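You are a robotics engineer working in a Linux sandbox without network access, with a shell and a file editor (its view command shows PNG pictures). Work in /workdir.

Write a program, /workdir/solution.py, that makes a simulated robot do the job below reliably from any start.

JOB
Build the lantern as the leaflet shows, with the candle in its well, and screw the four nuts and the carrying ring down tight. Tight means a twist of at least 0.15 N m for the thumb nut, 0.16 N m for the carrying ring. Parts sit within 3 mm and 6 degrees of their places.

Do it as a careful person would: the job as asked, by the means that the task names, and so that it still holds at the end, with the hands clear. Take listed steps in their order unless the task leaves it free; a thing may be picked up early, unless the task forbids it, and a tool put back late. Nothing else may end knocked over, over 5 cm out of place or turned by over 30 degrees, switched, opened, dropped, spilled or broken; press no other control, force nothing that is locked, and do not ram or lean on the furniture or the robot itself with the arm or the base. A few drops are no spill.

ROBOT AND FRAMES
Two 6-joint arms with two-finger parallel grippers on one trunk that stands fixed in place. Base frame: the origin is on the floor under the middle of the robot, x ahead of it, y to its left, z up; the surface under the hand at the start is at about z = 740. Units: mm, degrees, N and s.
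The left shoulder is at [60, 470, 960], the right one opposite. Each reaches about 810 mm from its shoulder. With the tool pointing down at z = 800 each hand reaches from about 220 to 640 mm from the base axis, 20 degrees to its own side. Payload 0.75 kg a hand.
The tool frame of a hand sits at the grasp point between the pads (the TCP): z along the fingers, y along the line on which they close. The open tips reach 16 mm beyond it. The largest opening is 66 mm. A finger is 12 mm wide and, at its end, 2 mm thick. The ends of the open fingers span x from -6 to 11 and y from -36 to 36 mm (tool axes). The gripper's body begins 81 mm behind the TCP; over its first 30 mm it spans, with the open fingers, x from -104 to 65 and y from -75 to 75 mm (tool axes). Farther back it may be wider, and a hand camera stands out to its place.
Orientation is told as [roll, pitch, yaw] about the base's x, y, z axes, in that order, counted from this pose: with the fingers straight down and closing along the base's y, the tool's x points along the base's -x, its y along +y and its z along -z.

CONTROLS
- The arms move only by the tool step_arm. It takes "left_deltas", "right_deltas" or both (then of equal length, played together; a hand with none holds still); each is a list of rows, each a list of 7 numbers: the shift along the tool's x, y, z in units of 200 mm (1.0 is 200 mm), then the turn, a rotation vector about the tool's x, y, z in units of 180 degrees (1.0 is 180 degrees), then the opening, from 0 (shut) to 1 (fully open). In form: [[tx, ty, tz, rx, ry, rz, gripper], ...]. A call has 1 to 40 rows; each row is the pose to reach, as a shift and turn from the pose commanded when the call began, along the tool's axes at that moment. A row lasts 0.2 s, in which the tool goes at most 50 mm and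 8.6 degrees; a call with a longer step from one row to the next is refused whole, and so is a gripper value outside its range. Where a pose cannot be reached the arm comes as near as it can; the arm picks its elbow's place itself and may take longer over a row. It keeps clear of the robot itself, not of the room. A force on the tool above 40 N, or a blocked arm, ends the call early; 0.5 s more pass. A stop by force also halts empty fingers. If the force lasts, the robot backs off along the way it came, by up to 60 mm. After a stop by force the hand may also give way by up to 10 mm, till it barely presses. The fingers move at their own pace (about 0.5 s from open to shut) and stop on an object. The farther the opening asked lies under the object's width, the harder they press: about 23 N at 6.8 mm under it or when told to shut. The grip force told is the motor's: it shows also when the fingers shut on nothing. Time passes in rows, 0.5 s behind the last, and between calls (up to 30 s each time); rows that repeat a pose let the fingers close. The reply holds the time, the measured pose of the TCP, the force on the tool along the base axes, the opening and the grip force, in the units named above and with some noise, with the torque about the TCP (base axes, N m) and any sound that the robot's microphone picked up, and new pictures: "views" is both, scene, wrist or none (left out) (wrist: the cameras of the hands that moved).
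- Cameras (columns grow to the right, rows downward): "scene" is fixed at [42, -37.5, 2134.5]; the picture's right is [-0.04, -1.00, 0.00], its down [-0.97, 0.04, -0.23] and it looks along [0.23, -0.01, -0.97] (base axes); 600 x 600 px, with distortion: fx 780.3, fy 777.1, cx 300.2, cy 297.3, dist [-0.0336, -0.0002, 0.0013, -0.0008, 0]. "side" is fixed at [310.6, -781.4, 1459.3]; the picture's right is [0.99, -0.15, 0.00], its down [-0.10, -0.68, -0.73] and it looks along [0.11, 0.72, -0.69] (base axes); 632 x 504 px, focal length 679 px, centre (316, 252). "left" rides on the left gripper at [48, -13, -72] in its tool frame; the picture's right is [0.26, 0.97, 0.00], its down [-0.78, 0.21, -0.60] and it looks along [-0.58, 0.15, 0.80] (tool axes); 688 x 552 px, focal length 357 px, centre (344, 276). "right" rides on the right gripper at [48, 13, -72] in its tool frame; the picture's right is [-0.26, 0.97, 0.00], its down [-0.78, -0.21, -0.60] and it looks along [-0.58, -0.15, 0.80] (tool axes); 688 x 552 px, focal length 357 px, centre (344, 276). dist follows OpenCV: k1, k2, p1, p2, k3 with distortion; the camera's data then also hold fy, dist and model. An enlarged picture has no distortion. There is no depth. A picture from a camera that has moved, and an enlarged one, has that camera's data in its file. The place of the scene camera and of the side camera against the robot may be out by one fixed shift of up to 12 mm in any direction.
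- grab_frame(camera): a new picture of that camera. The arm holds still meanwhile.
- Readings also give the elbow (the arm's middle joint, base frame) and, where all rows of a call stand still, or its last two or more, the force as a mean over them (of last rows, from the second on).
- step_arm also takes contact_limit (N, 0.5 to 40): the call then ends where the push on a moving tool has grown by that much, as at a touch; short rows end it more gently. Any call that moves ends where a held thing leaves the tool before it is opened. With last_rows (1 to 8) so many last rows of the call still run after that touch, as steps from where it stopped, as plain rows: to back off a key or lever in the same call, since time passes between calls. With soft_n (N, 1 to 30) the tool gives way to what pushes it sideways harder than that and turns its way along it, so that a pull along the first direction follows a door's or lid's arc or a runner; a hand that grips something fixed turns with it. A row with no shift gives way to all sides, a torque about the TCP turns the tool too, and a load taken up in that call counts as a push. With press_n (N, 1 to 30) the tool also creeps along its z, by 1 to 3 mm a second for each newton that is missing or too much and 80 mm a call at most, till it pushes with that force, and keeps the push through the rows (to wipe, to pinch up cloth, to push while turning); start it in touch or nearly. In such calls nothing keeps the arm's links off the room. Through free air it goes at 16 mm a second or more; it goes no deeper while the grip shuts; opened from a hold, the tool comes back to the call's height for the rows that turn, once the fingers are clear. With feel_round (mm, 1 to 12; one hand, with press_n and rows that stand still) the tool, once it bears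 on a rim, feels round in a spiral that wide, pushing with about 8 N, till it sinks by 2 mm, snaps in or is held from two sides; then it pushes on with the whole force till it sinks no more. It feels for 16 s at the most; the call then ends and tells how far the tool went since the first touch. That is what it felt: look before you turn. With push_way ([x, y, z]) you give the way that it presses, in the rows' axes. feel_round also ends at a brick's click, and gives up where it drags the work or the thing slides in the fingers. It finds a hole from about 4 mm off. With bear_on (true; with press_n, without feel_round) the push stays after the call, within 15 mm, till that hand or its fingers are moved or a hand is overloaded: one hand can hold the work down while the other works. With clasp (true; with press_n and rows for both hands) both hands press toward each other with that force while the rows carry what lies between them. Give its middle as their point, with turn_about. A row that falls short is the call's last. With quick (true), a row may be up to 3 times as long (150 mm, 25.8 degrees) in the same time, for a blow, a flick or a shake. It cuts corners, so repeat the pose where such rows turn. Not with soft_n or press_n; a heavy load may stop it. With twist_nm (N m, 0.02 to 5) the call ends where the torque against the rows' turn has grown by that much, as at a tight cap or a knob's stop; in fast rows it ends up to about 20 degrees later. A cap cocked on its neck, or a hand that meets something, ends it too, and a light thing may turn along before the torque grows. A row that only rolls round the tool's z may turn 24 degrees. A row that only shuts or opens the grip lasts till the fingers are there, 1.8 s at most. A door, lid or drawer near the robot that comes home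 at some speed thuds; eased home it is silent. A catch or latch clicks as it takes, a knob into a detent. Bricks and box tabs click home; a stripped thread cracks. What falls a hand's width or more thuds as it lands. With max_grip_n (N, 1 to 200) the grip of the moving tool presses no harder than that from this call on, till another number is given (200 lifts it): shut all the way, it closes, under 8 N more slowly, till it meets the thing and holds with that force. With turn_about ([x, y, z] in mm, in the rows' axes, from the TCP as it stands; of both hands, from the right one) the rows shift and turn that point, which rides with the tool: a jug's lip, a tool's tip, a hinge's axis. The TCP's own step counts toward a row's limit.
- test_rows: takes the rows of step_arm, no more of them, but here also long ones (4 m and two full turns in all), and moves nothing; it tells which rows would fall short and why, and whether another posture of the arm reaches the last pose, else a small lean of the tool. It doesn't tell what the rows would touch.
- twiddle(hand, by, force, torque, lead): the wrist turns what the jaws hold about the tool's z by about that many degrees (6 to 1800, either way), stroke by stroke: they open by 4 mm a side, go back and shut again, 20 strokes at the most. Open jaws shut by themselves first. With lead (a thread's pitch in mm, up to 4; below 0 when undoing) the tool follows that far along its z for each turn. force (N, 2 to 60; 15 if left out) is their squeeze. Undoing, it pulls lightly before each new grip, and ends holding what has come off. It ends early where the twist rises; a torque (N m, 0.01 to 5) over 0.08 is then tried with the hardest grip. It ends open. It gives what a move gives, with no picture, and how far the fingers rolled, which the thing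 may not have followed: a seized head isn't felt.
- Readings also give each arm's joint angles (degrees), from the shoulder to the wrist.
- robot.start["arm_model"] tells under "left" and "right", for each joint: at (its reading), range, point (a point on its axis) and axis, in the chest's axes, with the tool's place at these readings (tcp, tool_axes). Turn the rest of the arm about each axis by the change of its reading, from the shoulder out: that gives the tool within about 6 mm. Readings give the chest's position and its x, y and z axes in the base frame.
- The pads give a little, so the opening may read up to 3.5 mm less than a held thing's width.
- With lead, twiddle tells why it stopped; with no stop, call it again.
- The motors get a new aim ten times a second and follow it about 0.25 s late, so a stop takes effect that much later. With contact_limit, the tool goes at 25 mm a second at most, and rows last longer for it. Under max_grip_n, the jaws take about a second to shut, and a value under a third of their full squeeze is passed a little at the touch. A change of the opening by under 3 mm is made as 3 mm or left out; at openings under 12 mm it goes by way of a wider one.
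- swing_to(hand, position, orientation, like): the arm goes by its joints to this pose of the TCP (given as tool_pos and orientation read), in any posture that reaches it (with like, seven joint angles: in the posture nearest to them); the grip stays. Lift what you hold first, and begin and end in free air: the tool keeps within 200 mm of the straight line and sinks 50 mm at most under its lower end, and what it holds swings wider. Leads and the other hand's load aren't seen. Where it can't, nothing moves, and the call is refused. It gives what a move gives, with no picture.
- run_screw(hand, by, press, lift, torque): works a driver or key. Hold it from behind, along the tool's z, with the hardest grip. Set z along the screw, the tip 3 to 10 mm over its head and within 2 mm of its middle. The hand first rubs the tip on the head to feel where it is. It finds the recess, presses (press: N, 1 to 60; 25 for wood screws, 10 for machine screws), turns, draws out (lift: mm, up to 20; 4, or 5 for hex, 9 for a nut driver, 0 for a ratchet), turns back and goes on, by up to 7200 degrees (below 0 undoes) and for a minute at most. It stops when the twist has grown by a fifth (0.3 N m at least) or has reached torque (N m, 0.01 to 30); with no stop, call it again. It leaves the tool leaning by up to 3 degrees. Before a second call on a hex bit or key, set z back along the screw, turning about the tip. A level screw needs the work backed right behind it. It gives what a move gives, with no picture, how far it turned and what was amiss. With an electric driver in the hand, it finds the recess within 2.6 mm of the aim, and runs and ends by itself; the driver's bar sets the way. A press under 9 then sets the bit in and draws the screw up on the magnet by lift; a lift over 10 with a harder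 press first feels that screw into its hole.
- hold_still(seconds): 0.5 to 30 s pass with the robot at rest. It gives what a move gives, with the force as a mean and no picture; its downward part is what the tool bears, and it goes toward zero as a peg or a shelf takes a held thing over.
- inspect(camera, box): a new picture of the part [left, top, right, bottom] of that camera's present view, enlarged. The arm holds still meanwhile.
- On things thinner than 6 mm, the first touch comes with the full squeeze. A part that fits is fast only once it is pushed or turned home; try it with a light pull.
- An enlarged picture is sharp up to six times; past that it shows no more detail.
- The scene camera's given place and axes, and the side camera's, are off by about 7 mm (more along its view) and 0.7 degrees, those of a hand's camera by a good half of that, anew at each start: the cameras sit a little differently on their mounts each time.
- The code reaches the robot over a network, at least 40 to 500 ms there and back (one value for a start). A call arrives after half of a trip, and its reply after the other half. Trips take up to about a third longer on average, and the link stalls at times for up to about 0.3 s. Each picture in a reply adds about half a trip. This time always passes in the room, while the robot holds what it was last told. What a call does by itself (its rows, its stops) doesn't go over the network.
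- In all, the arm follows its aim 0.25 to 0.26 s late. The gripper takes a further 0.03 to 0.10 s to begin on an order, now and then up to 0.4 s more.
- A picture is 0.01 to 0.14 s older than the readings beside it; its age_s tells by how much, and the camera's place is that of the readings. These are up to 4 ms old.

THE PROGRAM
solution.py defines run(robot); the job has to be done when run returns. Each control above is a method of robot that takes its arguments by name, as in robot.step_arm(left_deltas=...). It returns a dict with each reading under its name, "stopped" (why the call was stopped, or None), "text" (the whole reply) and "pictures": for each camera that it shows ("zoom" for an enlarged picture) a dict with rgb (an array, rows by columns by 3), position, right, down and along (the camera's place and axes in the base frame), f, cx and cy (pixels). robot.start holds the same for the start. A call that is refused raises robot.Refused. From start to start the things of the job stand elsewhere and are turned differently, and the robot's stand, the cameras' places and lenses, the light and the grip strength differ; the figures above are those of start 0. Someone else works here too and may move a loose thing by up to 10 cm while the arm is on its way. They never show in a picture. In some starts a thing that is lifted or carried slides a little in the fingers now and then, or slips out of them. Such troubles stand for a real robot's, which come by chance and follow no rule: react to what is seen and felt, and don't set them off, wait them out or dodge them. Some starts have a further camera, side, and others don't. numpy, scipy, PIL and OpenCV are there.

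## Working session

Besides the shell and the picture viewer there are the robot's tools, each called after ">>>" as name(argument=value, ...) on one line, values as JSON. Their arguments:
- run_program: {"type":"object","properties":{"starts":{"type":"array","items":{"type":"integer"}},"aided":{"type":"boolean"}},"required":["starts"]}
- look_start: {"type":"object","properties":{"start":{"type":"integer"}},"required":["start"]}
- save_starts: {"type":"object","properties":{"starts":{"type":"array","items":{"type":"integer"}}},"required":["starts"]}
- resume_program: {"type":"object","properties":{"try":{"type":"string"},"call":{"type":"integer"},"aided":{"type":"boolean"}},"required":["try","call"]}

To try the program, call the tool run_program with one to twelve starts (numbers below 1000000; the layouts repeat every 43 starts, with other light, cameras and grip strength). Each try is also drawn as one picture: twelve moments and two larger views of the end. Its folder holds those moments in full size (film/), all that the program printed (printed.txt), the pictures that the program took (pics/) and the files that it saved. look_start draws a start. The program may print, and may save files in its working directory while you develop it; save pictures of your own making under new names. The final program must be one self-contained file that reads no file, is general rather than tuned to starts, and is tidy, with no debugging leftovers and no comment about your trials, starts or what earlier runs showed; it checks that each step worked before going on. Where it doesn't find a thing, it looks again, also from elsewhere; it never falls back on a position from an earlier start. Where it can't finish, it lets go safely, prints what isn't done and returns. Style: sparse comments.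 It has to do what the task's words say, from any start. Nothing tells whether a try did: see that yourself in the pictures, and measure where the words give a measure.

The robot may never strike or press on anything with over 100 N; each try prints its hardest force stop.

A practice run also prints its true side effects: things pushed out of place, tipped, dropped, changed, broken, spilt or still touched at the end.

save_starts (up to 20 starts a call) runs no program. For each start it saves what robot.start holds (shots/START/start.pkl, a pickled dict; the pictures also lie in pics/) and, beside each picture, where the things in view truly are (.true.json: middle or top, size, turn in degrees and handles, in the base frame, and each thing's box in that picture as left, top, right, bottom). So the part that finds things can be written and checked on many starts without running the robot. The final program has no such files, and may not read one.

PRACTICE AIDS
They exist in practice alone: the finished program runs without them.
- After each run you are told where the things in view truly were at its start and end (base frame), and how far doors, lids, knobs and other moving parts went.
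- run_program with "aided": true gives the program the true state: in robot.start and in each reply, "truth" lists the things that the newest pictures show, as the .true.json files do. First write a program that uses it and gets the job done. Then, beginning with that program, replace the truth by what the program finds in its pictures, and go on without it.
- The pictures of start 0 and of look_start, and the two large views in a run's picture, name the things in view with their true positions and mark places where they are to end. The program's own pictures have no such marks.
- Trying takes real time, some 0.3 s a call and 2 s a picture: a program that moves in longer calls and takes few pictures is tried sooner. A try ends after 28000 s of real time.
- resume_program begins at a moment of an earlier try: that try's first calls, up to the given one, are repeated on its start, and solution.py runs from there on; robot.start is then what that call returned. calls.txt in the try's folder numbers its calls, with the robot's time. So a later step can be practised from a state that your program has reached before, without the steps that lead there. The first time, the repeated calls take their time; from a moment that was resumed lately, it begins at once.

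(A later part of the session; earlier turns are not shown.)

>>> run_program(starts=[74,76,81,78,80,82,46,47,49,52,54,58], aided=true)

```text
start 74: the program ran to its end; ended at 2379 s after 1558 calls; force stops 0; side effects: none; picture: runs/038_start74/film.png
truly, at the start (base frame, mm): lantern base middle [382.0, -50.0, 819.0], turned 117.0 degrees; grooved corner post middle [510.0, -180.0, 810.0], turned -90.0 degrees; lantern pane middle [430.0, 150.0, 803.0], turned -90.0 degrees; grooved corner post middle [580.0, -180.0, 810.0], turned 0.0 degrees; lantern pane middle [480.0, 150.0, 803.0], turned -90.0 degrees; grooved corner post middle [510.0, -250.0, 810.0], turned 0.0 degrees; lantern pane middle [530.0, 150.0, 803.0], turned -90.0 degrees; grooved corner post middle [580.0, -250.0, 810.0], turned 90.0 degrees; lantern pane middle [580.0, 150.0, 803.0], turned -90.0 degrees; flameless pillar candle middle [401.0, 371.0, 778.0], turned 146.0 degrees; lantern roof middle [477.0, -378.0, 774.0], turned -15.0 degrees; copper cowl middle [621.0, -21.0, 748.0], turned -89.0 degrees; thumb nut middle [365.0, -376.0, 746.0], turned 86.0 degrees; thumb nut middle [641.0, -310.0, 746.0], turned 146.0 degrees; thumb nut middle [401.0, -261.0, 746.0], turned -4.0 degrees; thumb nut middle [295.0, -184.0, 746.0], turned 170.0 degrees
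truly, at the end (base frame, mm): lantern base middle [269.0, -40.0, 819.0], turned 119.0 degrees; grooved corner post middle [289.0, 27.0, 819.0], turned -153.0 degrees; lantern pane middle [226.0, -65.0, 821.0], turned 118.0 degrees; grooved corner post middle [201.0, -20.0, 819.0], turned -60.0 degrees; lantern pane middle [246.0, 4.0, 821.0], turned -152.0 degrees; grooved corner post middle [249.0, -108.0, 819.0], turned 30.0 degrees; lantern pane middle [313.0, -17.0, 821.0], turned 119.0 degrees; grooved corner post middle [337.0, -61.0, 819.0], turned -151.0 degrees; lantern pane middle [293.0, -85.0, 821.0], turned -152.0 degrees; flameless pillar candle middle [269.0, -41.0, 797.0], turned 55.0 degrees; lantern roof middle [269.0, -41.0, 913.0], turned 28.0 degrees; copper cowl middle [270.0, -42.0, 931.0], turned -29.0 degrees; thumb nut middle [201.0, -21.0, 893.0], turned 56.0 degrees; thumb nut middle [289.0, 27.0, 893.0], turned 131.0 degrees; thumb nut middle [337.0, -60.0, 893.0], turned -73.0 degrees; thumb nut middle [249.0, -108.0, 893.0], turned 124.0 degrees
#164 t257 trouble in install: the arm was stopped on its way
#1055 t1638 trouble in install: the nut is not where it was
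#1122 t1756 trouble in screw: the nut is not in the fingers
The lantern is built.
DONE t2379 [0.23, 0.26, 0.24, 0.2, 0.24, 0.21, 0.24, 0.27]

start 76: the program ran to its end; ended at 2931 s after 1688 calls; force stops 0; side effects: none; picture: runs/038_start76/film.png
truly, at the start (base frame, mm): lantern base middle [455.0, -38.0, 819.0], turned -152.0 degrees; grooved corner post middle [460.0, -180.0, 810.0], turned -90.0 degrees; lantern pane middle [380.0, 150.0, 803.0], turned -90.0 degrees; grooved corner post middle [530.0, -180.0, 810.0], turned 0.0 degrees; lantern pane middle [430.0, 150.0, 803.0], turned -90.0 degrees; grooved corner post middle [460.0, -250.0, 810.0], turned 0.0 degrees; lantern pane middle [480.0, 150.0, 803.0], turned -90.0 degrees; grooved corner post middle [530.0, -250.0, 810.0], turned 90.0 degrees; lantern pane middle [530.0, 150.0, 803.0], turned -90.0 degrees; flameless pillar candle middle [345.0, 287.0, 778.0], turned 146.0 degrees; lantern roof middle [308.0, -351.0, 774.0], turned -113.0 degrees; copper cowl middle [314.0, -117.0, 748.0], turned -94.0 degrees; thumb nut middle [284.0, 91.0, 746.0], turned 111.0 degrees; thumb nut middle [320.0, 38.0, 746.0], turned -66.0 degrees; thumb nut middle [274.0, -174.0, 746.0], turned 73.0 degrees; thumb nut middle [590.0, -272.0, 746.0], turned 167.0 degrees
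truly, at the end (base frame, mm): lantern base middle [316.0, -23.0, 819.0], turned 177.0 degrees; grooved corner post middle [269.0, 30.0, 819.0], turned -93.0 degrees; lantern pane middle [313.0, -73.0, 821.0], turned 177.0 degrees; grooved corner post middle [263.0, -70.0, 819.0], turned -4.0 degrees; lantern pane middle [366.0, -26.0, 821.0], turned -93.0 degrees; grooved corner post middle [363.0, -76.0, 819.0], turned 85.0 degrees; lantern pane middle [318.0, 27.0, 821.0], turned 176.0 degrees; grooved corner post middle [369.0, 23.0, 819.0], turned 177.0 degrees; lantern pane middle [266.0, -20.0, 821.0], turned -93.0 degrees; flameless pillar candle middle [315.0, -22.0, 797.0], turned 112.0 degrees; lantern roof middle [316.0, -23.0, 913.0], turned -94.0 degrees; copper cowl middle [316.0, -24.0, 931.0], turned -80.0 degrees; thumb nut middle [369.0, 24.0, 893.0], turned 54.0 degrees; thumb nut middle [363.0, -76.0, 893.0], turned -92.0 degrees; thumb nut middle [269.0, 29.0, 893.0], turned 73.0 degrees; thumb nut middle [263.0, -70.0, 893.0], turned 168.0 degrees
#1489 t2557 trouble in install: the ring has moved
The lantern is built.
DONE t2931 [0.2, 0.21, 0.2, 0.22, 0.19, 0.19, 0.2, 0.17, 0.21, 0.2, 0.27]

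start 81: the program ran to its end; ended at 2737 s after 1603 calls; force stops 0; side effects: none; picture: runs/038_start81/film.png
truly, at the start (base frame, mm): lantern base middle [483.0, -8.0, 819.0], turned -62.0 degrees; grooved corner post middle [460.0, -180.0, 810.0], turned -90.0 degrees; lantern pane middle [380.0, 150.0, 803.0], turned -90.0 degrees; grooved corner post middle [530.0, -180.0, 810.0], turned 0.0 degrees; lantern pane middle [430.0, 150.0, 803.0], turned -90.0 degrees; grooved corner post middle [460.0, -250.0, 810.0], turned 0.0 degrees; lantern pane middle [480.0, 150.0, 803.0], turned -90.0 degrees; grooved corner post middle [530.0, -250.0, 810.0], turned 90.0 degrees; lantern pane middle [530.0, 150.0, 803.0], turned -90.0 degrees; flameless pillar candle middle [503.0, 337.0, 778.0], turned 121.0 degrees; lantern roof middle [489.0, -370.0, 774.0], turned -12.0 degrees; copper cowl middle [266.0, 277.0, 748.0], turned 77.0 degrees; thumb nut middle [260.0, -118.0, 746.0], turned -28.0 degrees; thumb nut middle [350.0, -248.0, 746.0], turned 100.0 degrees; thumb nut middle [312.0, 22.0, 746.0], turned -127.0 degrees; thumb nut middle [305.0, 85.0, 746.0], turned 75.0 degrees
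truly, at the end (base frame, mm): lantern base middle [295.0, -28.0, 819.0], turned -87.0 degrees; grooved corner post middle [244.0, 20.0, 819.0], turned -87.0 degrees; lantern pane middle [298.0, -78.0, 821.0], turned 3.0 degrees; grooved corner post middle [248.0, -80.0, 819.0], turned 2.0 degrees; lantern pane middle [246.0, -31.0, 821.0], turned -88.0 degrees; grooved corner post middle [348.0, -76.0, 819.0], turned 93.0 degrees; lantern pane middle [294.0, 22.0, 821.0], turned -178.0 degrees; grooved corner post middle [344.0, 24.0, 819.0], turned -177.0 degrees; lantern pane middle [346.0, -26.0, 821.0], turned -88.0 degrees; flameless pillar candle middle [296.0, -29.0, 797.0], turned 64.0 degrees; lantern roof middle [295.0, -28.0, 913.0], turned 2.0 degrees; copper cowl middle [296.0, -29.0, 931.0], turned 107.0 degrees; thumb nut middle [248.0, -80.0, 893.0], turned -81.0 degrees; thumb nut middle [348.0, -76.0, 893.0], turned 105.0 degrees; thumb nut middle [243.0, 20.0, 893.0], turned -152.0 degrees; thumb nut middle [343.0, 24.0, 893.0], turned 43.0 degrees
The lantern is built.
DONE t2737 [0.2, 0.23, 0.19, 0.22, 0.22, 0.21, 0.2, 0.21, 0.34]

start 78: the program ran to its end; ended at 2003 s after 1160 calls; force stops 0; side effects: none; picture: runs/038_start78/film.png
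truly, at the start (base frame, mm): lantern base middle [487.0, 12.0, 819.0], turned -109.0 degrees; grooved corner post middle [510.0, -130.0, 810.0], turned -90.0 degrees; lantern pane middle [430.0, 200.0, 803.0], turned -90.0 degrees; grooved corner post middle [580.0, -130.0, 810.0], turned 0.0 degrees; lantern pane middle [480.0, 200.0, 803.0], turned -90.0 degrees; grooved corner post middle [510.0, -200.0, 810.0], turned 0.0 degrees; lantern pane middle [530.0, 200.0, 803.0], turned -90.0 degrees; grooved corner post middle [580.0, -200.0, 810.0], turned 90.0 degrees; lantern pane middle [580.0, 200.0, 803.0], turned -90.0 degrees; flameless pillar candle middle [300.0, 78.0, 778.0], turned 128.0 degrees; lantern roof middle [587.0, -324.0, 774.0], turned 123.0 degrees; copper cowl middle [397.0, 317.0, 748.0], turned -119.0 degrees; thumb nut middle [311.0, -255.0, 746.0], turned -144.0 degrees; thumb nut middle [351.0, -124.0, 746.0], turned 1.0 degrees; thumb nut middle [348.0, 148.0, 746.0], turned -120.0 degrees; thumb nut middle [273.0, -10.0, 746.0], turned -19.0 degrees
truly, at the end (base frame, mm): lantern base middle [321.0, 26.0, 819.0], turned -91.0 degrees; grooved corner post middle [272.0, 77.0, 819.0], turned -91.0 degrees; lantern pane middle [271.0, 28.0, 821.0], turned -91.0 degrees; grooved corner post middle [270.0, -22.0, 819.0], turned -1.0 degrees; lantern pane middle [320.0, -23.0, 821.0], turned 178.0 degrees; grooved corner post middle [373.0, 75.0, 819.0], turned 179.0 degrees; lantern pane middle [323.0, 76.0, 821.0], turned 179.0 degrees; grooved corner post middle [370.0, -25.0, 819.0], turned 89.0 degrees; lantern pane middle [371.0, 25.0, 821.0], turned -91.0 degrees; flameless pillar candle middle [320.0, 26.0, 797.0], turned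 112.0 degrees; lantern roof middle [322.0, 27.0, 913.0], turned 179.0 degrees; copper cowl middle [322.0, 26.0, 931.0], turned -153.0 degrees; thumb nut middle [370.0, -25.0, 893.0], turned -148.0 degrees; thumb nut middle [272.0, 78.0, 893.0], turned 0.0 degrees; thumb nut middle [372.0, 75.0, 893.0], turned -161.0 degrees; thumb nut middle [270.0, -22.0, 893.0], turned -40.0 degrees
#349 t630 trouble in install: the roof is not where it was
#970 t1697 trouble in install: the ring has moved
The lantern is built.
DONE t2003 [0.24, 0.24, 0.25, 0.29, 0.34]

start 80: the program ran to its end; ended at 2015 s after 1307 calls; force stops 0; side effects: none; picture: runs/038_start80/film.png
truly, at the start (base frame, mm): lantern base middle [512.0, -22.0, 819.0], turned 74.0 degrees; grooved corner post middle [460.0, -180.0, 810.0], turned -90.0 degrees; lantern pane middle [380.0, 150.0, 803.0], turned -90.0 degrees; grooved corner post middle [530.0, -180.0, 810.0], turned 0.0 degrees; lantern pane middle [430.0, 150.0, 803.0], turned -90.0 degrees; grooved corner post middle [460.0, -250.0, 810.0], turned 0.0 degrees; lantern pane middle [480.0, 150.0, 803.0], turned -90.0 degrees; grooved corner post middle [530.0, -250.0, 810.0], turned 90.0 degrees; lantern pane middle [530.0, 150.0, 803.0], turned -90.0 degrees; flameless pillar candle middle [249.0, -8.0, 778.0], turned 146.0 degrees; lantern roof middle [426.0, -373.0, 774.0], turned -96.0 degrees; copper cowl middle [382.0, 303.0, 748.0], turned -98.0 degrees; thumb nut middle [358.0, -43.0, 746.0], turned -54.0 degrees; thumb nut middle [659.0, -314.0, 746.0], turned -177.0 degrees; thumb nut middle [390.0, 43.0, 746.0], turned -21.0 degrees; thumb nut middle [312.0, -338.0, 746.0], turned 22.0 degrees
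truly, at the end (base frame, mm): lantern base middle [284.0, -27.0, 819.0], turned 88.0 degrees; grooved corner post middle [236.0, 24.0, 819.0], turned -92.0 degrees; lantern pane middle [283.0, -78.0, 821.0], turned -2.0 degrees; grooved corner post middle [232.0, -76.0, 819.0], turned -2.0 degrees; lantern pane middle [234.0, -26.0, 821.0], turned -92.0 degrees; grooved corner post middle [332.0, -80.0, 819.0], turned 88.0 degrees; lantern pane middle [287.0, 22.0, 821.0], turned 178.0 degrees; grooved corner post middle [336.0, 20.0, 819.0], turned 178.0 degrees; lantern pane middle [334.0, -30.0, 821.0], turned -92.0 degrees; flameless pillar candle middle [284.0, -29.0, 797.0], turned 129.0 degrees; lantern roof middle [285.0, -28.0, 913.0], turned -92.0 degrees; copper cowl middle [285.0, -29.0, 931.0], turned -131.0 degrees; thumb nut middle [336.0, 21.0, 893.0], turned -81.0 degrees; thumb nut middle [232.0, -75.0, 893.0], turned -149.0 degrees; thumb nut middle [236.0, 24.0, 893.0], turned -53.0 degrees; thumb nut middle [332.0, -79.0, 893.0], turned 16.0 degrees
#277 t436 trouble in install: the candle is not where it was
The lantern is built.
DONE t2015 [0.26, 0.25, 0.25, 0.27, 0.3]

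start 82: the program ran to its end; ended at 2405 s after 1259 calls; force stops 0; side effects: none; picture: runs/038_start82/film.png
truly, at the start (base frame, mm): lantern base middle [467.0, 83.0, 819.0], turned 103.0 degrees; grooved corner post middle [410.0, -80.0, 810.0], turned -90.0 degrees; lantern pane middle [330.0, 250.0, 803.0], turned -90.0 degrees; grooved corner post middle [480.0, -80.0, 810.0], turned 0.0 degrees; lantern pane middle [380.0, 250.0, 803.0], turned -90.0 degrees; grooved corner post middle [410.0, -150.0, 810.0], turned 0.0 degrees; lantern pane middle [430.0, 250.0, 803.0], turned -90.0 degrees; grooved corner post middle [480.0, -150.0, 810.0], turned 90.0 degrees; lantern pane middle [480.0, 250.0, 803.0], turned -90.0 degrees; flameless pillar candle middle [238.0, 182.0, 778.0], turned 124.0 degrees; lantern roof middle [286.0, -276.0, 774.0], turned -178.0 degrees; copper cowl middle [247.0, 333.0, 748.0], turned 26.0 degrees; thumb nut middle [245.0, -131.0, 746.0], turned 171.0 degrees; thumb nut middle [184.0, 32.0, 746.0], turned -135.0 degrees; thumb nut middle [544.0, -44.0, 746.0], turned -112.0 degrees; thumb nut middle [217.0, 96.0, 746.0], turned 153.0 degrees
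truly, at the end (base frame, mm): lantern base middle [318.0, 53.0, 819.0], turned 104.0 degrees; grooved corner post middle [355.0, 114.0, 819.0], turned -166.0 degrees; grooved corner post middle [281.0, -8.0, 819.0], turned 14.0 degrees; lantern pane middle [269.0, 41.0, 821.0], turned -76.0 degrees; grooved corner post middle [258.0, 89.0, 819.0], turned -76.0 degrees; lantern pane middle [306.0, 101.0, 821.0], turned -166.0 degrees; grooved corner post middle [379.0, 16.0, 819.0], turned 104.0 degrees; lantern pane middle [329.0, 4.0, 821.0], turned -166.0 degrees; flameless pillar candle middle [317.0, 54.0, 797.0], turned 124.0 degrees; lantern roof middle [319.0, 53.0, 913.0], turned 104.0 degrees; copper cowl middle [319.0, 53.0, 931.0], turned -6.0 degrees; thumb nut middle [257.0, 90.0, 893.0], turned 65.0 degrees; thumb nut middle [240.0, -65.0, 749.0], turned -177.0 degrees; thumb nut middle [378.0, 17.0, 893.0], turned -109.0 degrees; thumb nut middle [281.0, -7.0, 893.0], turned 106.0 degrees; carrying ring middle [310.0, -102.0, 749.0], turned -136.0 degrees
#135 t232 trouble in set_down: the arm was stopped on its way
#144 t244 trouble in set_down: the nut is not where it was
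#146 t255 trouble in ferry: the nut is not where it was
#175 t327 trouble in ferry: the nut is not where it was
#208 t436 trouble in ferry: the nut has moved
#210 t444 trouble in ferry: the nut is not where it was
#242 t539 trouble in ferry: the nut is not where it was
#274 t646 trouble in ferry: the nut is not where it was
#962 t1806 trouble in install: the nut is not where it was
#1209 t2204 trouble in ferry: the nut is not where it was
#1231 t2290 trouble in ferry: the nut is not where it was
#1259 t2404 trouble in ferry: the nut is not where it was
stopped

start 46: the program ran to its end; ended at 1989 s after 1190 calls; force stops 1, the hardest at 43 N; side effects: none; picture: runs/038_start46/film.png
truly, at the start (base frame, mm): lantern base middle [456.0, -52.0, 819.0], turned 7.0 degrees; grooved corner post middle [460.0, -180.0, 810.0], turned -90.0 degrees; lantern pane middle [380.0, 150.0, 803.0], turned -90.0 degrees; grooved corner post middle [530.0, -180.0, 810.0], turned 0.0 degrees; lantern pane middle [430.0, 150.0, 803.0], turned -90.0 degrees; grooved corner post middle [460.0, -250.0, 810.0], turned 0.0 degrees; lantern pane middle [480.0, 150.0, 803.0], turned -90.0 degrees; grooved corner post middle [530.0, -250.0, 810.0], turned 90.0 degrees; lantern pane middle [530.0, 150.0, 803.0], turned -90.0 degrees; flameless pillar candle middle [567.0, 306.0, 778.0], turned 135.0 degrees; lantern roof middle [563.0, -374.0, 774.0], turned 81.0 degrees; copper cowl middle [582.0, -10.0, 748.0], turned 77.0 degrees; thumb nut middle [370.0, -244.0, 746.0], turned 16.0 degrees; thumb nut middle [359.0, -173.0, 746.0], turned 116.0 degrees; thumb nut middle [428.0, 60.0, 746.0], turned -18.0 degrees; thumb nut middle [590.0, -131.0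, 746.0], turned 107.0 degrees
truly, at the end (base frame, mm): lantern base middle [274.0, -41.0, 819.0], turned -32.0 degrees; grooved corner post middle [258.0, 28.0, 819.0], turned -122.0 degrees; lantern pane middle [231.0, -15.0, 821.0], turned -122.0 degrees; grooved corner post middle [205.0, -57.0, 819.0], turned -31.0 degrees; lantern pane middle [247.0, -83.0, 821.0], turned 148.0 degrees; grooved corner post middle [290.0, -110.0, 819.0], turned 59.0 degrees; lantern pane middle [300.0, 2.0, 821.0], turned 149.0 degrees; grooved corner post middle [343.0, -24.0, 819.0], turned 149.0 degrees; lantern pane middle [316.0, -67.0, 821.0], turned -122.0 degrees; flameless pillar candle middle [274.0, -41.0, 797.0], turned 57.0 degrees; lantern roof middle [274.0, -41.0, 913.0], turned 148.0 degrees; copper cowl middle [274.0, -42.0, 931.0], turned 55.0 degrees; thumb nut middle [205.0, -57.0, 893.0], turned 1.0 degrees; thumb nut middle [290.0, -109.0, 893.0], turned 78.0 degrees; thumb nut middle [257.0, 28.0, 893.0], turned -37.0 degrees; thumb nut middle [343.0, -24.0, 893.0], turned 118.0 degrees
#48 t83 trouble in ferry: the nut was not grasped
#985 t1680 trouble in install: the ring has moved
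The lantern is built.
DONE t1989 [0.28, 0.29, 0.24, 0.27, 0.26]

start 47: the program ran to its end; ended at 3064 s after 1925 calls; force stops 0; side effects: none; picture: runs/038_start47/film.png
truly, at the start (base frame, mm): lantern base middle [471.0, 46.0, 819.0], turned -103.0 degrees; grooved corner post middle [510.0, -130.0, 810.0], turned -90.0 degrees; lantern pane middle [430.0, 200.0, 803.0], turned -90.0 degrees; grooved corner post middle [580.0, -130.0, 810.0], turned 0.0 degrees; lantern pane middle [480.0, 200.0, 803.0], turned -90.0 degrees; grooved corner post middle [510.0, -200.0, 810.0], turned 0.0 degrees; lantern pane middle [530.0, 200.0, 803.0], turned -90.0 degrees; grooved corner post middle [580.0, -200.0, 810.0], turned 90.0 degrees; lantern pane middle [580.0, 200.0, 803.0], turned -90.0 degrees; flameless pillar candle middle [325.0, 113.0, 778.0], turned -75.0 degrees; lantern roof middle [546.0, -322.0, 774.0], turned 169.0 degrees; copper cowl middle [501.0, 366.0, 748.0], turned 105.0 degrees; thumb nut middle [357.0, -293.0, 746.0], turned -114.0 degrees; thumb nut middle [357.0, -91.0, 746.0], turned 64.0 degrees; thumb nut middle [588.0, -12.0, 746.0], turned -159.0 degrees; thumb nut middle [292.0, -141.0, 746.0], turned 89.0 degrees
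truly, at the end (base frame, mm): lantern base middle [311.0, 36.0, 819.0], turned -104.0 degrees; grooved corner post middle [274.0, 96.0, 819.0], turned -104.0 degrees; lantern pane middle [359.0, 24.0, 821.0], turned -104.0 degrees; grooved corner post middle [348.0, -24.0, 819.0], turned 76.0 degrees; lantern pane middle [299.0, -13.0, 821.0], turned 166.0 degrees; grooved corner post middle [250.0, -1.0, 819.0], turned -14.0 degrees; lantern pane middle [262.0, 48.0, 821.0], turned -104.0 degrees; grooved corner post middle [371.0, 73.0, 819.0], turned 166.0 degrees; lantern pane middle [323.0, 84.0, 821.0], turned 166.0 degrees; flameless pillar candle middle [311.0, 36.0, 797.0], turned -103.0 degrees; lantern roof middle [311.0, 37.0, 913.0], turned 166.0 degrees; copper cowl middle [311.0, 36.0, 931.0], turned 46.0 degrees; thumb nut middle [250.0, 0.0, 893.0], turned -118.0 degrees; thumb nut middle [274.0, 97.0, 893.0], turned 54.0 degrees; thumb nut middle [371.0, 73.0, 893.0], turned 59.0 degrees; thumb nut middle [347.0, -24.0, 893.0], turned 39.0 degrees
#60 t112 trouble in ferry: the ring has moved
The lantern is built.
DONE t3064 [0.18, 0.2, 0.15, 0.21, 0.18, 0.19, 0.16, 0.2, 0.19, 0.2, 0.19, 0.18, 0.23, 0.19, 0.2, 0.19, 0.29]

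start 49: the program ran to its end; ended at 1936 s after 1211 calls; force stops 0; side effects: none; picture: runs/038_start49/film.png
truly, at the start (base frame, mm): lantern base middle [492.0, 23.0, 819.0], turned -141.0 degrees; grooved corner post middle [510.0, -130.0, 810.0], turned -90.0 degrees; lantern pane middle [430.0, 200.0, 803.0], turned -90.0 degrees; grooved corner post middle [580.0, -130.0, 810.0], turned 0.0 degrees; lantern pane middle [480.0, 200.0, 803.0], turned -90.0 degrees; grooved corner post middle [510.0, -200.0, 810.0], turned 0.0 degrees; lantern pane middle [530.0, 200.0, 803.0], turned -90.0 degrees; grooved corner post middle [580.0, -200.0, 810.0], turned 90.0 degrees; lantern pane middle [580.0, 200.0, 803.0], turned -90.0 degrees; flameless pillar candle middle [310.0, 91.0, 778.0], turned -104.0 degrees; lantern roof middle [400.0, -300.0, 774.0], turned -88.0 degrees; copper cowl middle [312.0, 367.0, 748.0], turned 111.0 degrees; thumb nut middle [272.0, -221.0, 746.0], turned -161.0 degrees; thumb nut middle [648.0, -85.0, 746.0], turned -101.0 degrees; thumb nut middle [276.0, -77.0, 746.0], turned -11.0 degrees; thumb nut middle [335.0, -111.0, 746.0], turned 172.0 degrees
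truly, at the end (base frame, mm): lantern base middle [307.0, 16.0, 819.0], turned 179.0 degrees; grooved corner post middle [259.0, 67.0, 819.0], turned -91.0 degrees; lantern pane middle [258.0, 17.0, 821.0], turned -92.0 degrees; grooved corner post middle [359.0, 65.0, 819.0], turned 179.0 degrees; lantern pane middle [307.0, -34.0, 821.0], turned 179.0 degrees; grooved corner post middle [256.0, -33.0, 819.0], turned -1.0 degrees; lantern pane middle [309.0, 66.0, 821.0], turned 179.0 degrees; grooved corner post middle [357.0, -36.0, 819.0], turned 89.0 degrees; lantern pane middle [358.0, 15.0, 821.0], turned -91.0 degrees; flameless pillar candle middle [306.0, 17.0, 797.0], turned -121.0 degrees; lantern roof middle [307.0, 16.0, 913.0], turned -91.0 degrees; copper cowl middle [307.0, 16.0, 931.0], turned 62.0 degrees; thumb nut middle [257.0, -33.0, 893.0], turned -145.0 degrees; thumb nut middle [358.0, 65.0, 893.0], turned -58.0 degrees; thumb nut middle [356.0, -35.0, 893.0], turned -27.0 degrees; thumb nut middle [258.0, 67.0, 893.0], turned -179.0 degrees
#216 t347 trouble in install: the post has moved
#1021 t1662 trouble in install: the ring has moved
The lantern is built.
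DONE t1936 [0.26, 0.24, 0.26, 0.25, 0.26]

start 52: the program ran to its end; ended at 1784 s after 1155 calls; force stops 0; side effects: none; picture: runs/038_start52/film.png
truly, at the start (base frame, mm): lantern base middle [379.0, 97.0, 819.0], turned 178.0 degrees; grooved corner post middle [460.0, -80.0, 810.0], turned -90.0 degrees; lantern pane middle [380.0, 250.0, 803.0], turned -90.0 degrees; grooved corner post middle [530.0, -80.0, 810.0], turned 0.0 degrees; lantern pane middle [430.0, 250.0, 803.0], turned -90.0 degrees; grooved corner post middle [460.0, -150.0, 810.0], turned 0.0 degrees; lantern pane middle [480.0, 250.0, 803.0], turned -90.0 degrees; grooved corner post middle [530.0, -150.0, 810.0], turned 90.0 degrees; lantern pane middle [530.0, 250.0, 803.0], turned -90.0 degrees; flameless pillar candle middle [269.0, 225.0, 778.0], turned 67.0 degrees; lantern roof middle [350.0, -294.0, 774.0], turned 36.0 degrees; copper cowl middle [269.0, 416.0, 748.0], turned -37.0 degrees; thumb nut middle [539.0, 134.0, 746.0], turned -101.0 degrees; thumb nut middle [493.0, 83.0, 746.0], turned 76.0 degrees; thumb nut middle [548.0, -229.0, 746.0], turned 142.0 degrees; thumb nut middle [303.0, -140.0, 746.0], turned 90.0 degrees
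truly, at the end (base frame, mm): lantern base middle [309.0, -4.0, 819.0], turned 180.0 degrees; grooved corner post middle [259.0, 46.0, 819.0], turned -91.0 degrees; lantern pane middle [259.0, -4.0, 821.0], turned -90.0 degrees; grooved corner post middle [259.0, -54.0, 819.0], turned -1.0 degrees; lantern pane middle [360.0, -4.0, 821.0], turned -90.0 degrees; grooved corner post middle [360.0, -55.0, 819.0], turned 90.0 degrees; lantern pane middle [309.0, 45.0, 821.0], turned 180.0 degrees; grooved corner post middle [359.0, 45.0, 819.0], turned -179.0 degrees; lantern pane middle [310.0, -55.0, 821.0], turned 180.0 degrees; flameless pillar candle middle [309.0, -5.0, 797.0], turned 52.0 degrees; lantern roof middle [309.0, -3.0, 913.0], turned 90.0 degrees; copper cowl middle [310.0, -3.0, 931.0], turned -157.0 degrees; thumb nut middle [259.0, 46.0, 893.0], turned -149.0 degrees; thumb nut middle [359.0, 46.0, 893.0], turned 47.0 degrees; thumb nut middle [259.0, -54.0, 893.0], turned 168.0 degrees; thumb nut middle [359.0, -54.0, 893.0], turned 93.0 degrees
#987 t1546 trouble in install: the ring has moved
The lantern is built.
DONE t1784 [0.24, 0.26, 0.26, 0.25, 0.27]

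start 54: the program ran to its end; ended at 3040 s after 1691 calls; force stops 0; side effects: none; picture: runs/038_start54/film.png
truly, at the start (base frame, mm): lantern base middle [367.0, -11.0, 819.0], turned -147.0 degrees; grooved corner post middle [460.0, -180.0, 810.0], turned -90.0 degrees; lantern pane middle [380.0, 150.0, 803.0], turned -90.0 degrees; grooved corner post middle [530.0, -180.0, 810.0], turned 0.0 degrees; lantern pane middle [430.0, 150.0, 803.0], turned -90.0 degrees; grooved corner post middle [460.0, -250.0, 810.0], turned 0.0 degrees; lantern pane middle [480.0, 150.0, 803.0], turned -90.0 degrees; grooved corner post middle [530.0, -250.0, 810.0], turned 90.0 degrees; lantern pane middle [530.0, 150.0, 803.0], turned -90.0 degrees; flameless pillar candle middle [554.0, -16.0, 778.0], turned -101.0 degrees; lantern roof middle [571.0, -379.0, 774.0], turned -95.0 degrees; copper cowl middle [492.0, 342.0, 748.0], turned -171.0 degrees; thumb nut middle [230.0, -266.0, 746.0], turned 73.0 degrees; thumb nut middle [588.0, -133.0, 746.0], turned 177.0 degrees; thumb nut middle [357.0, -309.0, 746.0], turned 10.0 degrees; thumb nut middle [231.0, -132.0, 746.0], turned 175.0 degrees
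truly, at the end (base frame, mm): lantern base middle [313.0, -17.0, 819.0], turned -108.0 degrees; grooved corner post middle [281.0, 46.0, 819.0], turned -107.0 degrees; lantern pane middle [266.0, -1.0, 821.0], turned -108.0 degrees; grooved corner post middle [250.0, -49.0, 819.0], turned -18.0 degrees; lantern pane middle [298.0, -64.0, 821.0], turned 162.0 degrees; grooved corner post middle [345.0, -80.0, 819.0], turned 72.0 degrees; lantern pane middle [329.0, 31.0, 821.0], turned -18.0 degrees; grooved corner post middle [377.0, 15.0, 819.0], turned 163.0 degrees; lantern pane middle [361.0, -32.0, 821.0], turned -108.0 degrees; flameless pillar candle middle [314.0, -16.0, 797.0], turned -27.0 degrees; lantern roof middle [314.0, -18.0, 913.0], turned -18.0 degrees; copper cowl middle [315.0, -17.0, 931.0], turned 159.0 degrees; thumb nut middle [250.0, -49.0, 893.0], turned 68.0 degrees; thumb nut middle [376.0, 15.0, 893.0], turned 167.0 degrees; thumb nut middle [346.0, -80.0, 893.0], turned 3.0 degrees; thumb nut middle [281.0, 46.0, 893.0], turned 38.0 degrees
The lantern is built.
DONE t3039 [0.2, 0.19, 0.23, 0.22, 0.21, 0.19, 0.22, 0.18, 0.2, 0.24, 0.26]

start 58: the program ran to its end; ended at 2078 s after 1279 calls; force stops 0; side effects: none; picture: runs/038_start58/film.png
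truly, at the start (base frame, mm): lantern base middle [389.0, 38.0, 819.0], turned 133.0 degrees; grooved corner post middle [510.0, -130.0, 810.0], turned -90.0 degrees; lantern pane middle [430.0, 200.0, 803.0], turned -90.0 degrees; grooved corner post middle [580.0, -130.0, 810.0], turned 0.0 degrees; lantern pane middle [480.0, 200.0, 803.0], turned -90.0 degrees; grooved corner post middle [510.0, -200.0, 810.0], turned 0.0 degrees; lantern pane middle [530.0, 200.0, 803.0], turned -90.0 degrees; grooved corner post middle [580.0, -200.0, 810.0], turned 90.0 degrees; lantern pane middle [580.0, 200.0, 803.0], turned -90.0 degrees; flameless pillar candle middle [521.0, 311.0, 778.0], turned -135.0 degrees; lantern roof middle [469.0, -329.0, 774.0], turned -89.0 degrees; copper cowl middle [546.0, 74.0, 748.0], turned 78.0 degrees; thumb nut middle [275.0, -289.0, 746.0], turned 137.0 degrees; thumb nut middle [400.0, -130.0, 746.0], turned 158.0 degrees; thumb nut middle [592.0, -299.0, 746.0], turned -55.0 degrees; thumb nut middle [648.0, -180.0, 746.0], turned -85.0 degrees
truly, at the end (base frame, mm): lantern base middle [330.0, 15.0, 819.0], turned 87.0 degrees; grooved corner post middle [283.0, 67.0, 819.0], turned -93.0 degrees; lantern pane middle [280.0, 17.0, 821.0], turned -93.0 degrees; grooved corner post middle [277.0, -33.0, 819.0], turned -2.0 degrees; lantern pane middle [328.0, -35.0, 821.0], turned 177.0 degrees; grooved corner post middle [383.0, 62.0, 819.0], turned 177.0 degrees; lantern pane middle [333.0, 64.0, 821.0], turned 178.0 degrees; grooved corner post middle [378.0, -38.0, 819.0], turned 88.0 degrees; lantern pane middle [381.0, 12.0, 821.0], turned -93.0 degrees; flameless pillar candle middle [331.0, 15.0, 797.0], turned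 177.0 degrees; lantern roof middle [330.0, 15.0, 913.0], turned -3.0 degrees; copper cowl middle [330.0, 16.0, 931.0], turned 60.0 degrees; thumb nut middle [377.0, -38.0, 893.0], turned 121.0 degrees; thumb nut middle [278.0, -33.0, 893.0], turned 172.0 degrees; thumb nut middle [282.0, 67.0, 893.0], turned -32.0 degrees; thumb nut middle [382.0, 62.0, 893.0], turned -66.0 degrees
#88 t148 trouble in install: the post does not sit in its place
#369 t626 trouble in install: the roof does not sit in its place
#1039 t1675 trouble in ferry: the ring has moved
#1045 t1684 trouble in ferry: the ring was not grasped
#1053 t1706 trouble in ferry: the ring is not where it was
#1065 t1732 trouble in ferry: the ring was not grasped
#1073 t1753 trouble in ferry: the ring is not where it was
The lantern is built.
DONE t2078 [0.24, 0.26, 0.25, 0.24, 0.32]
```

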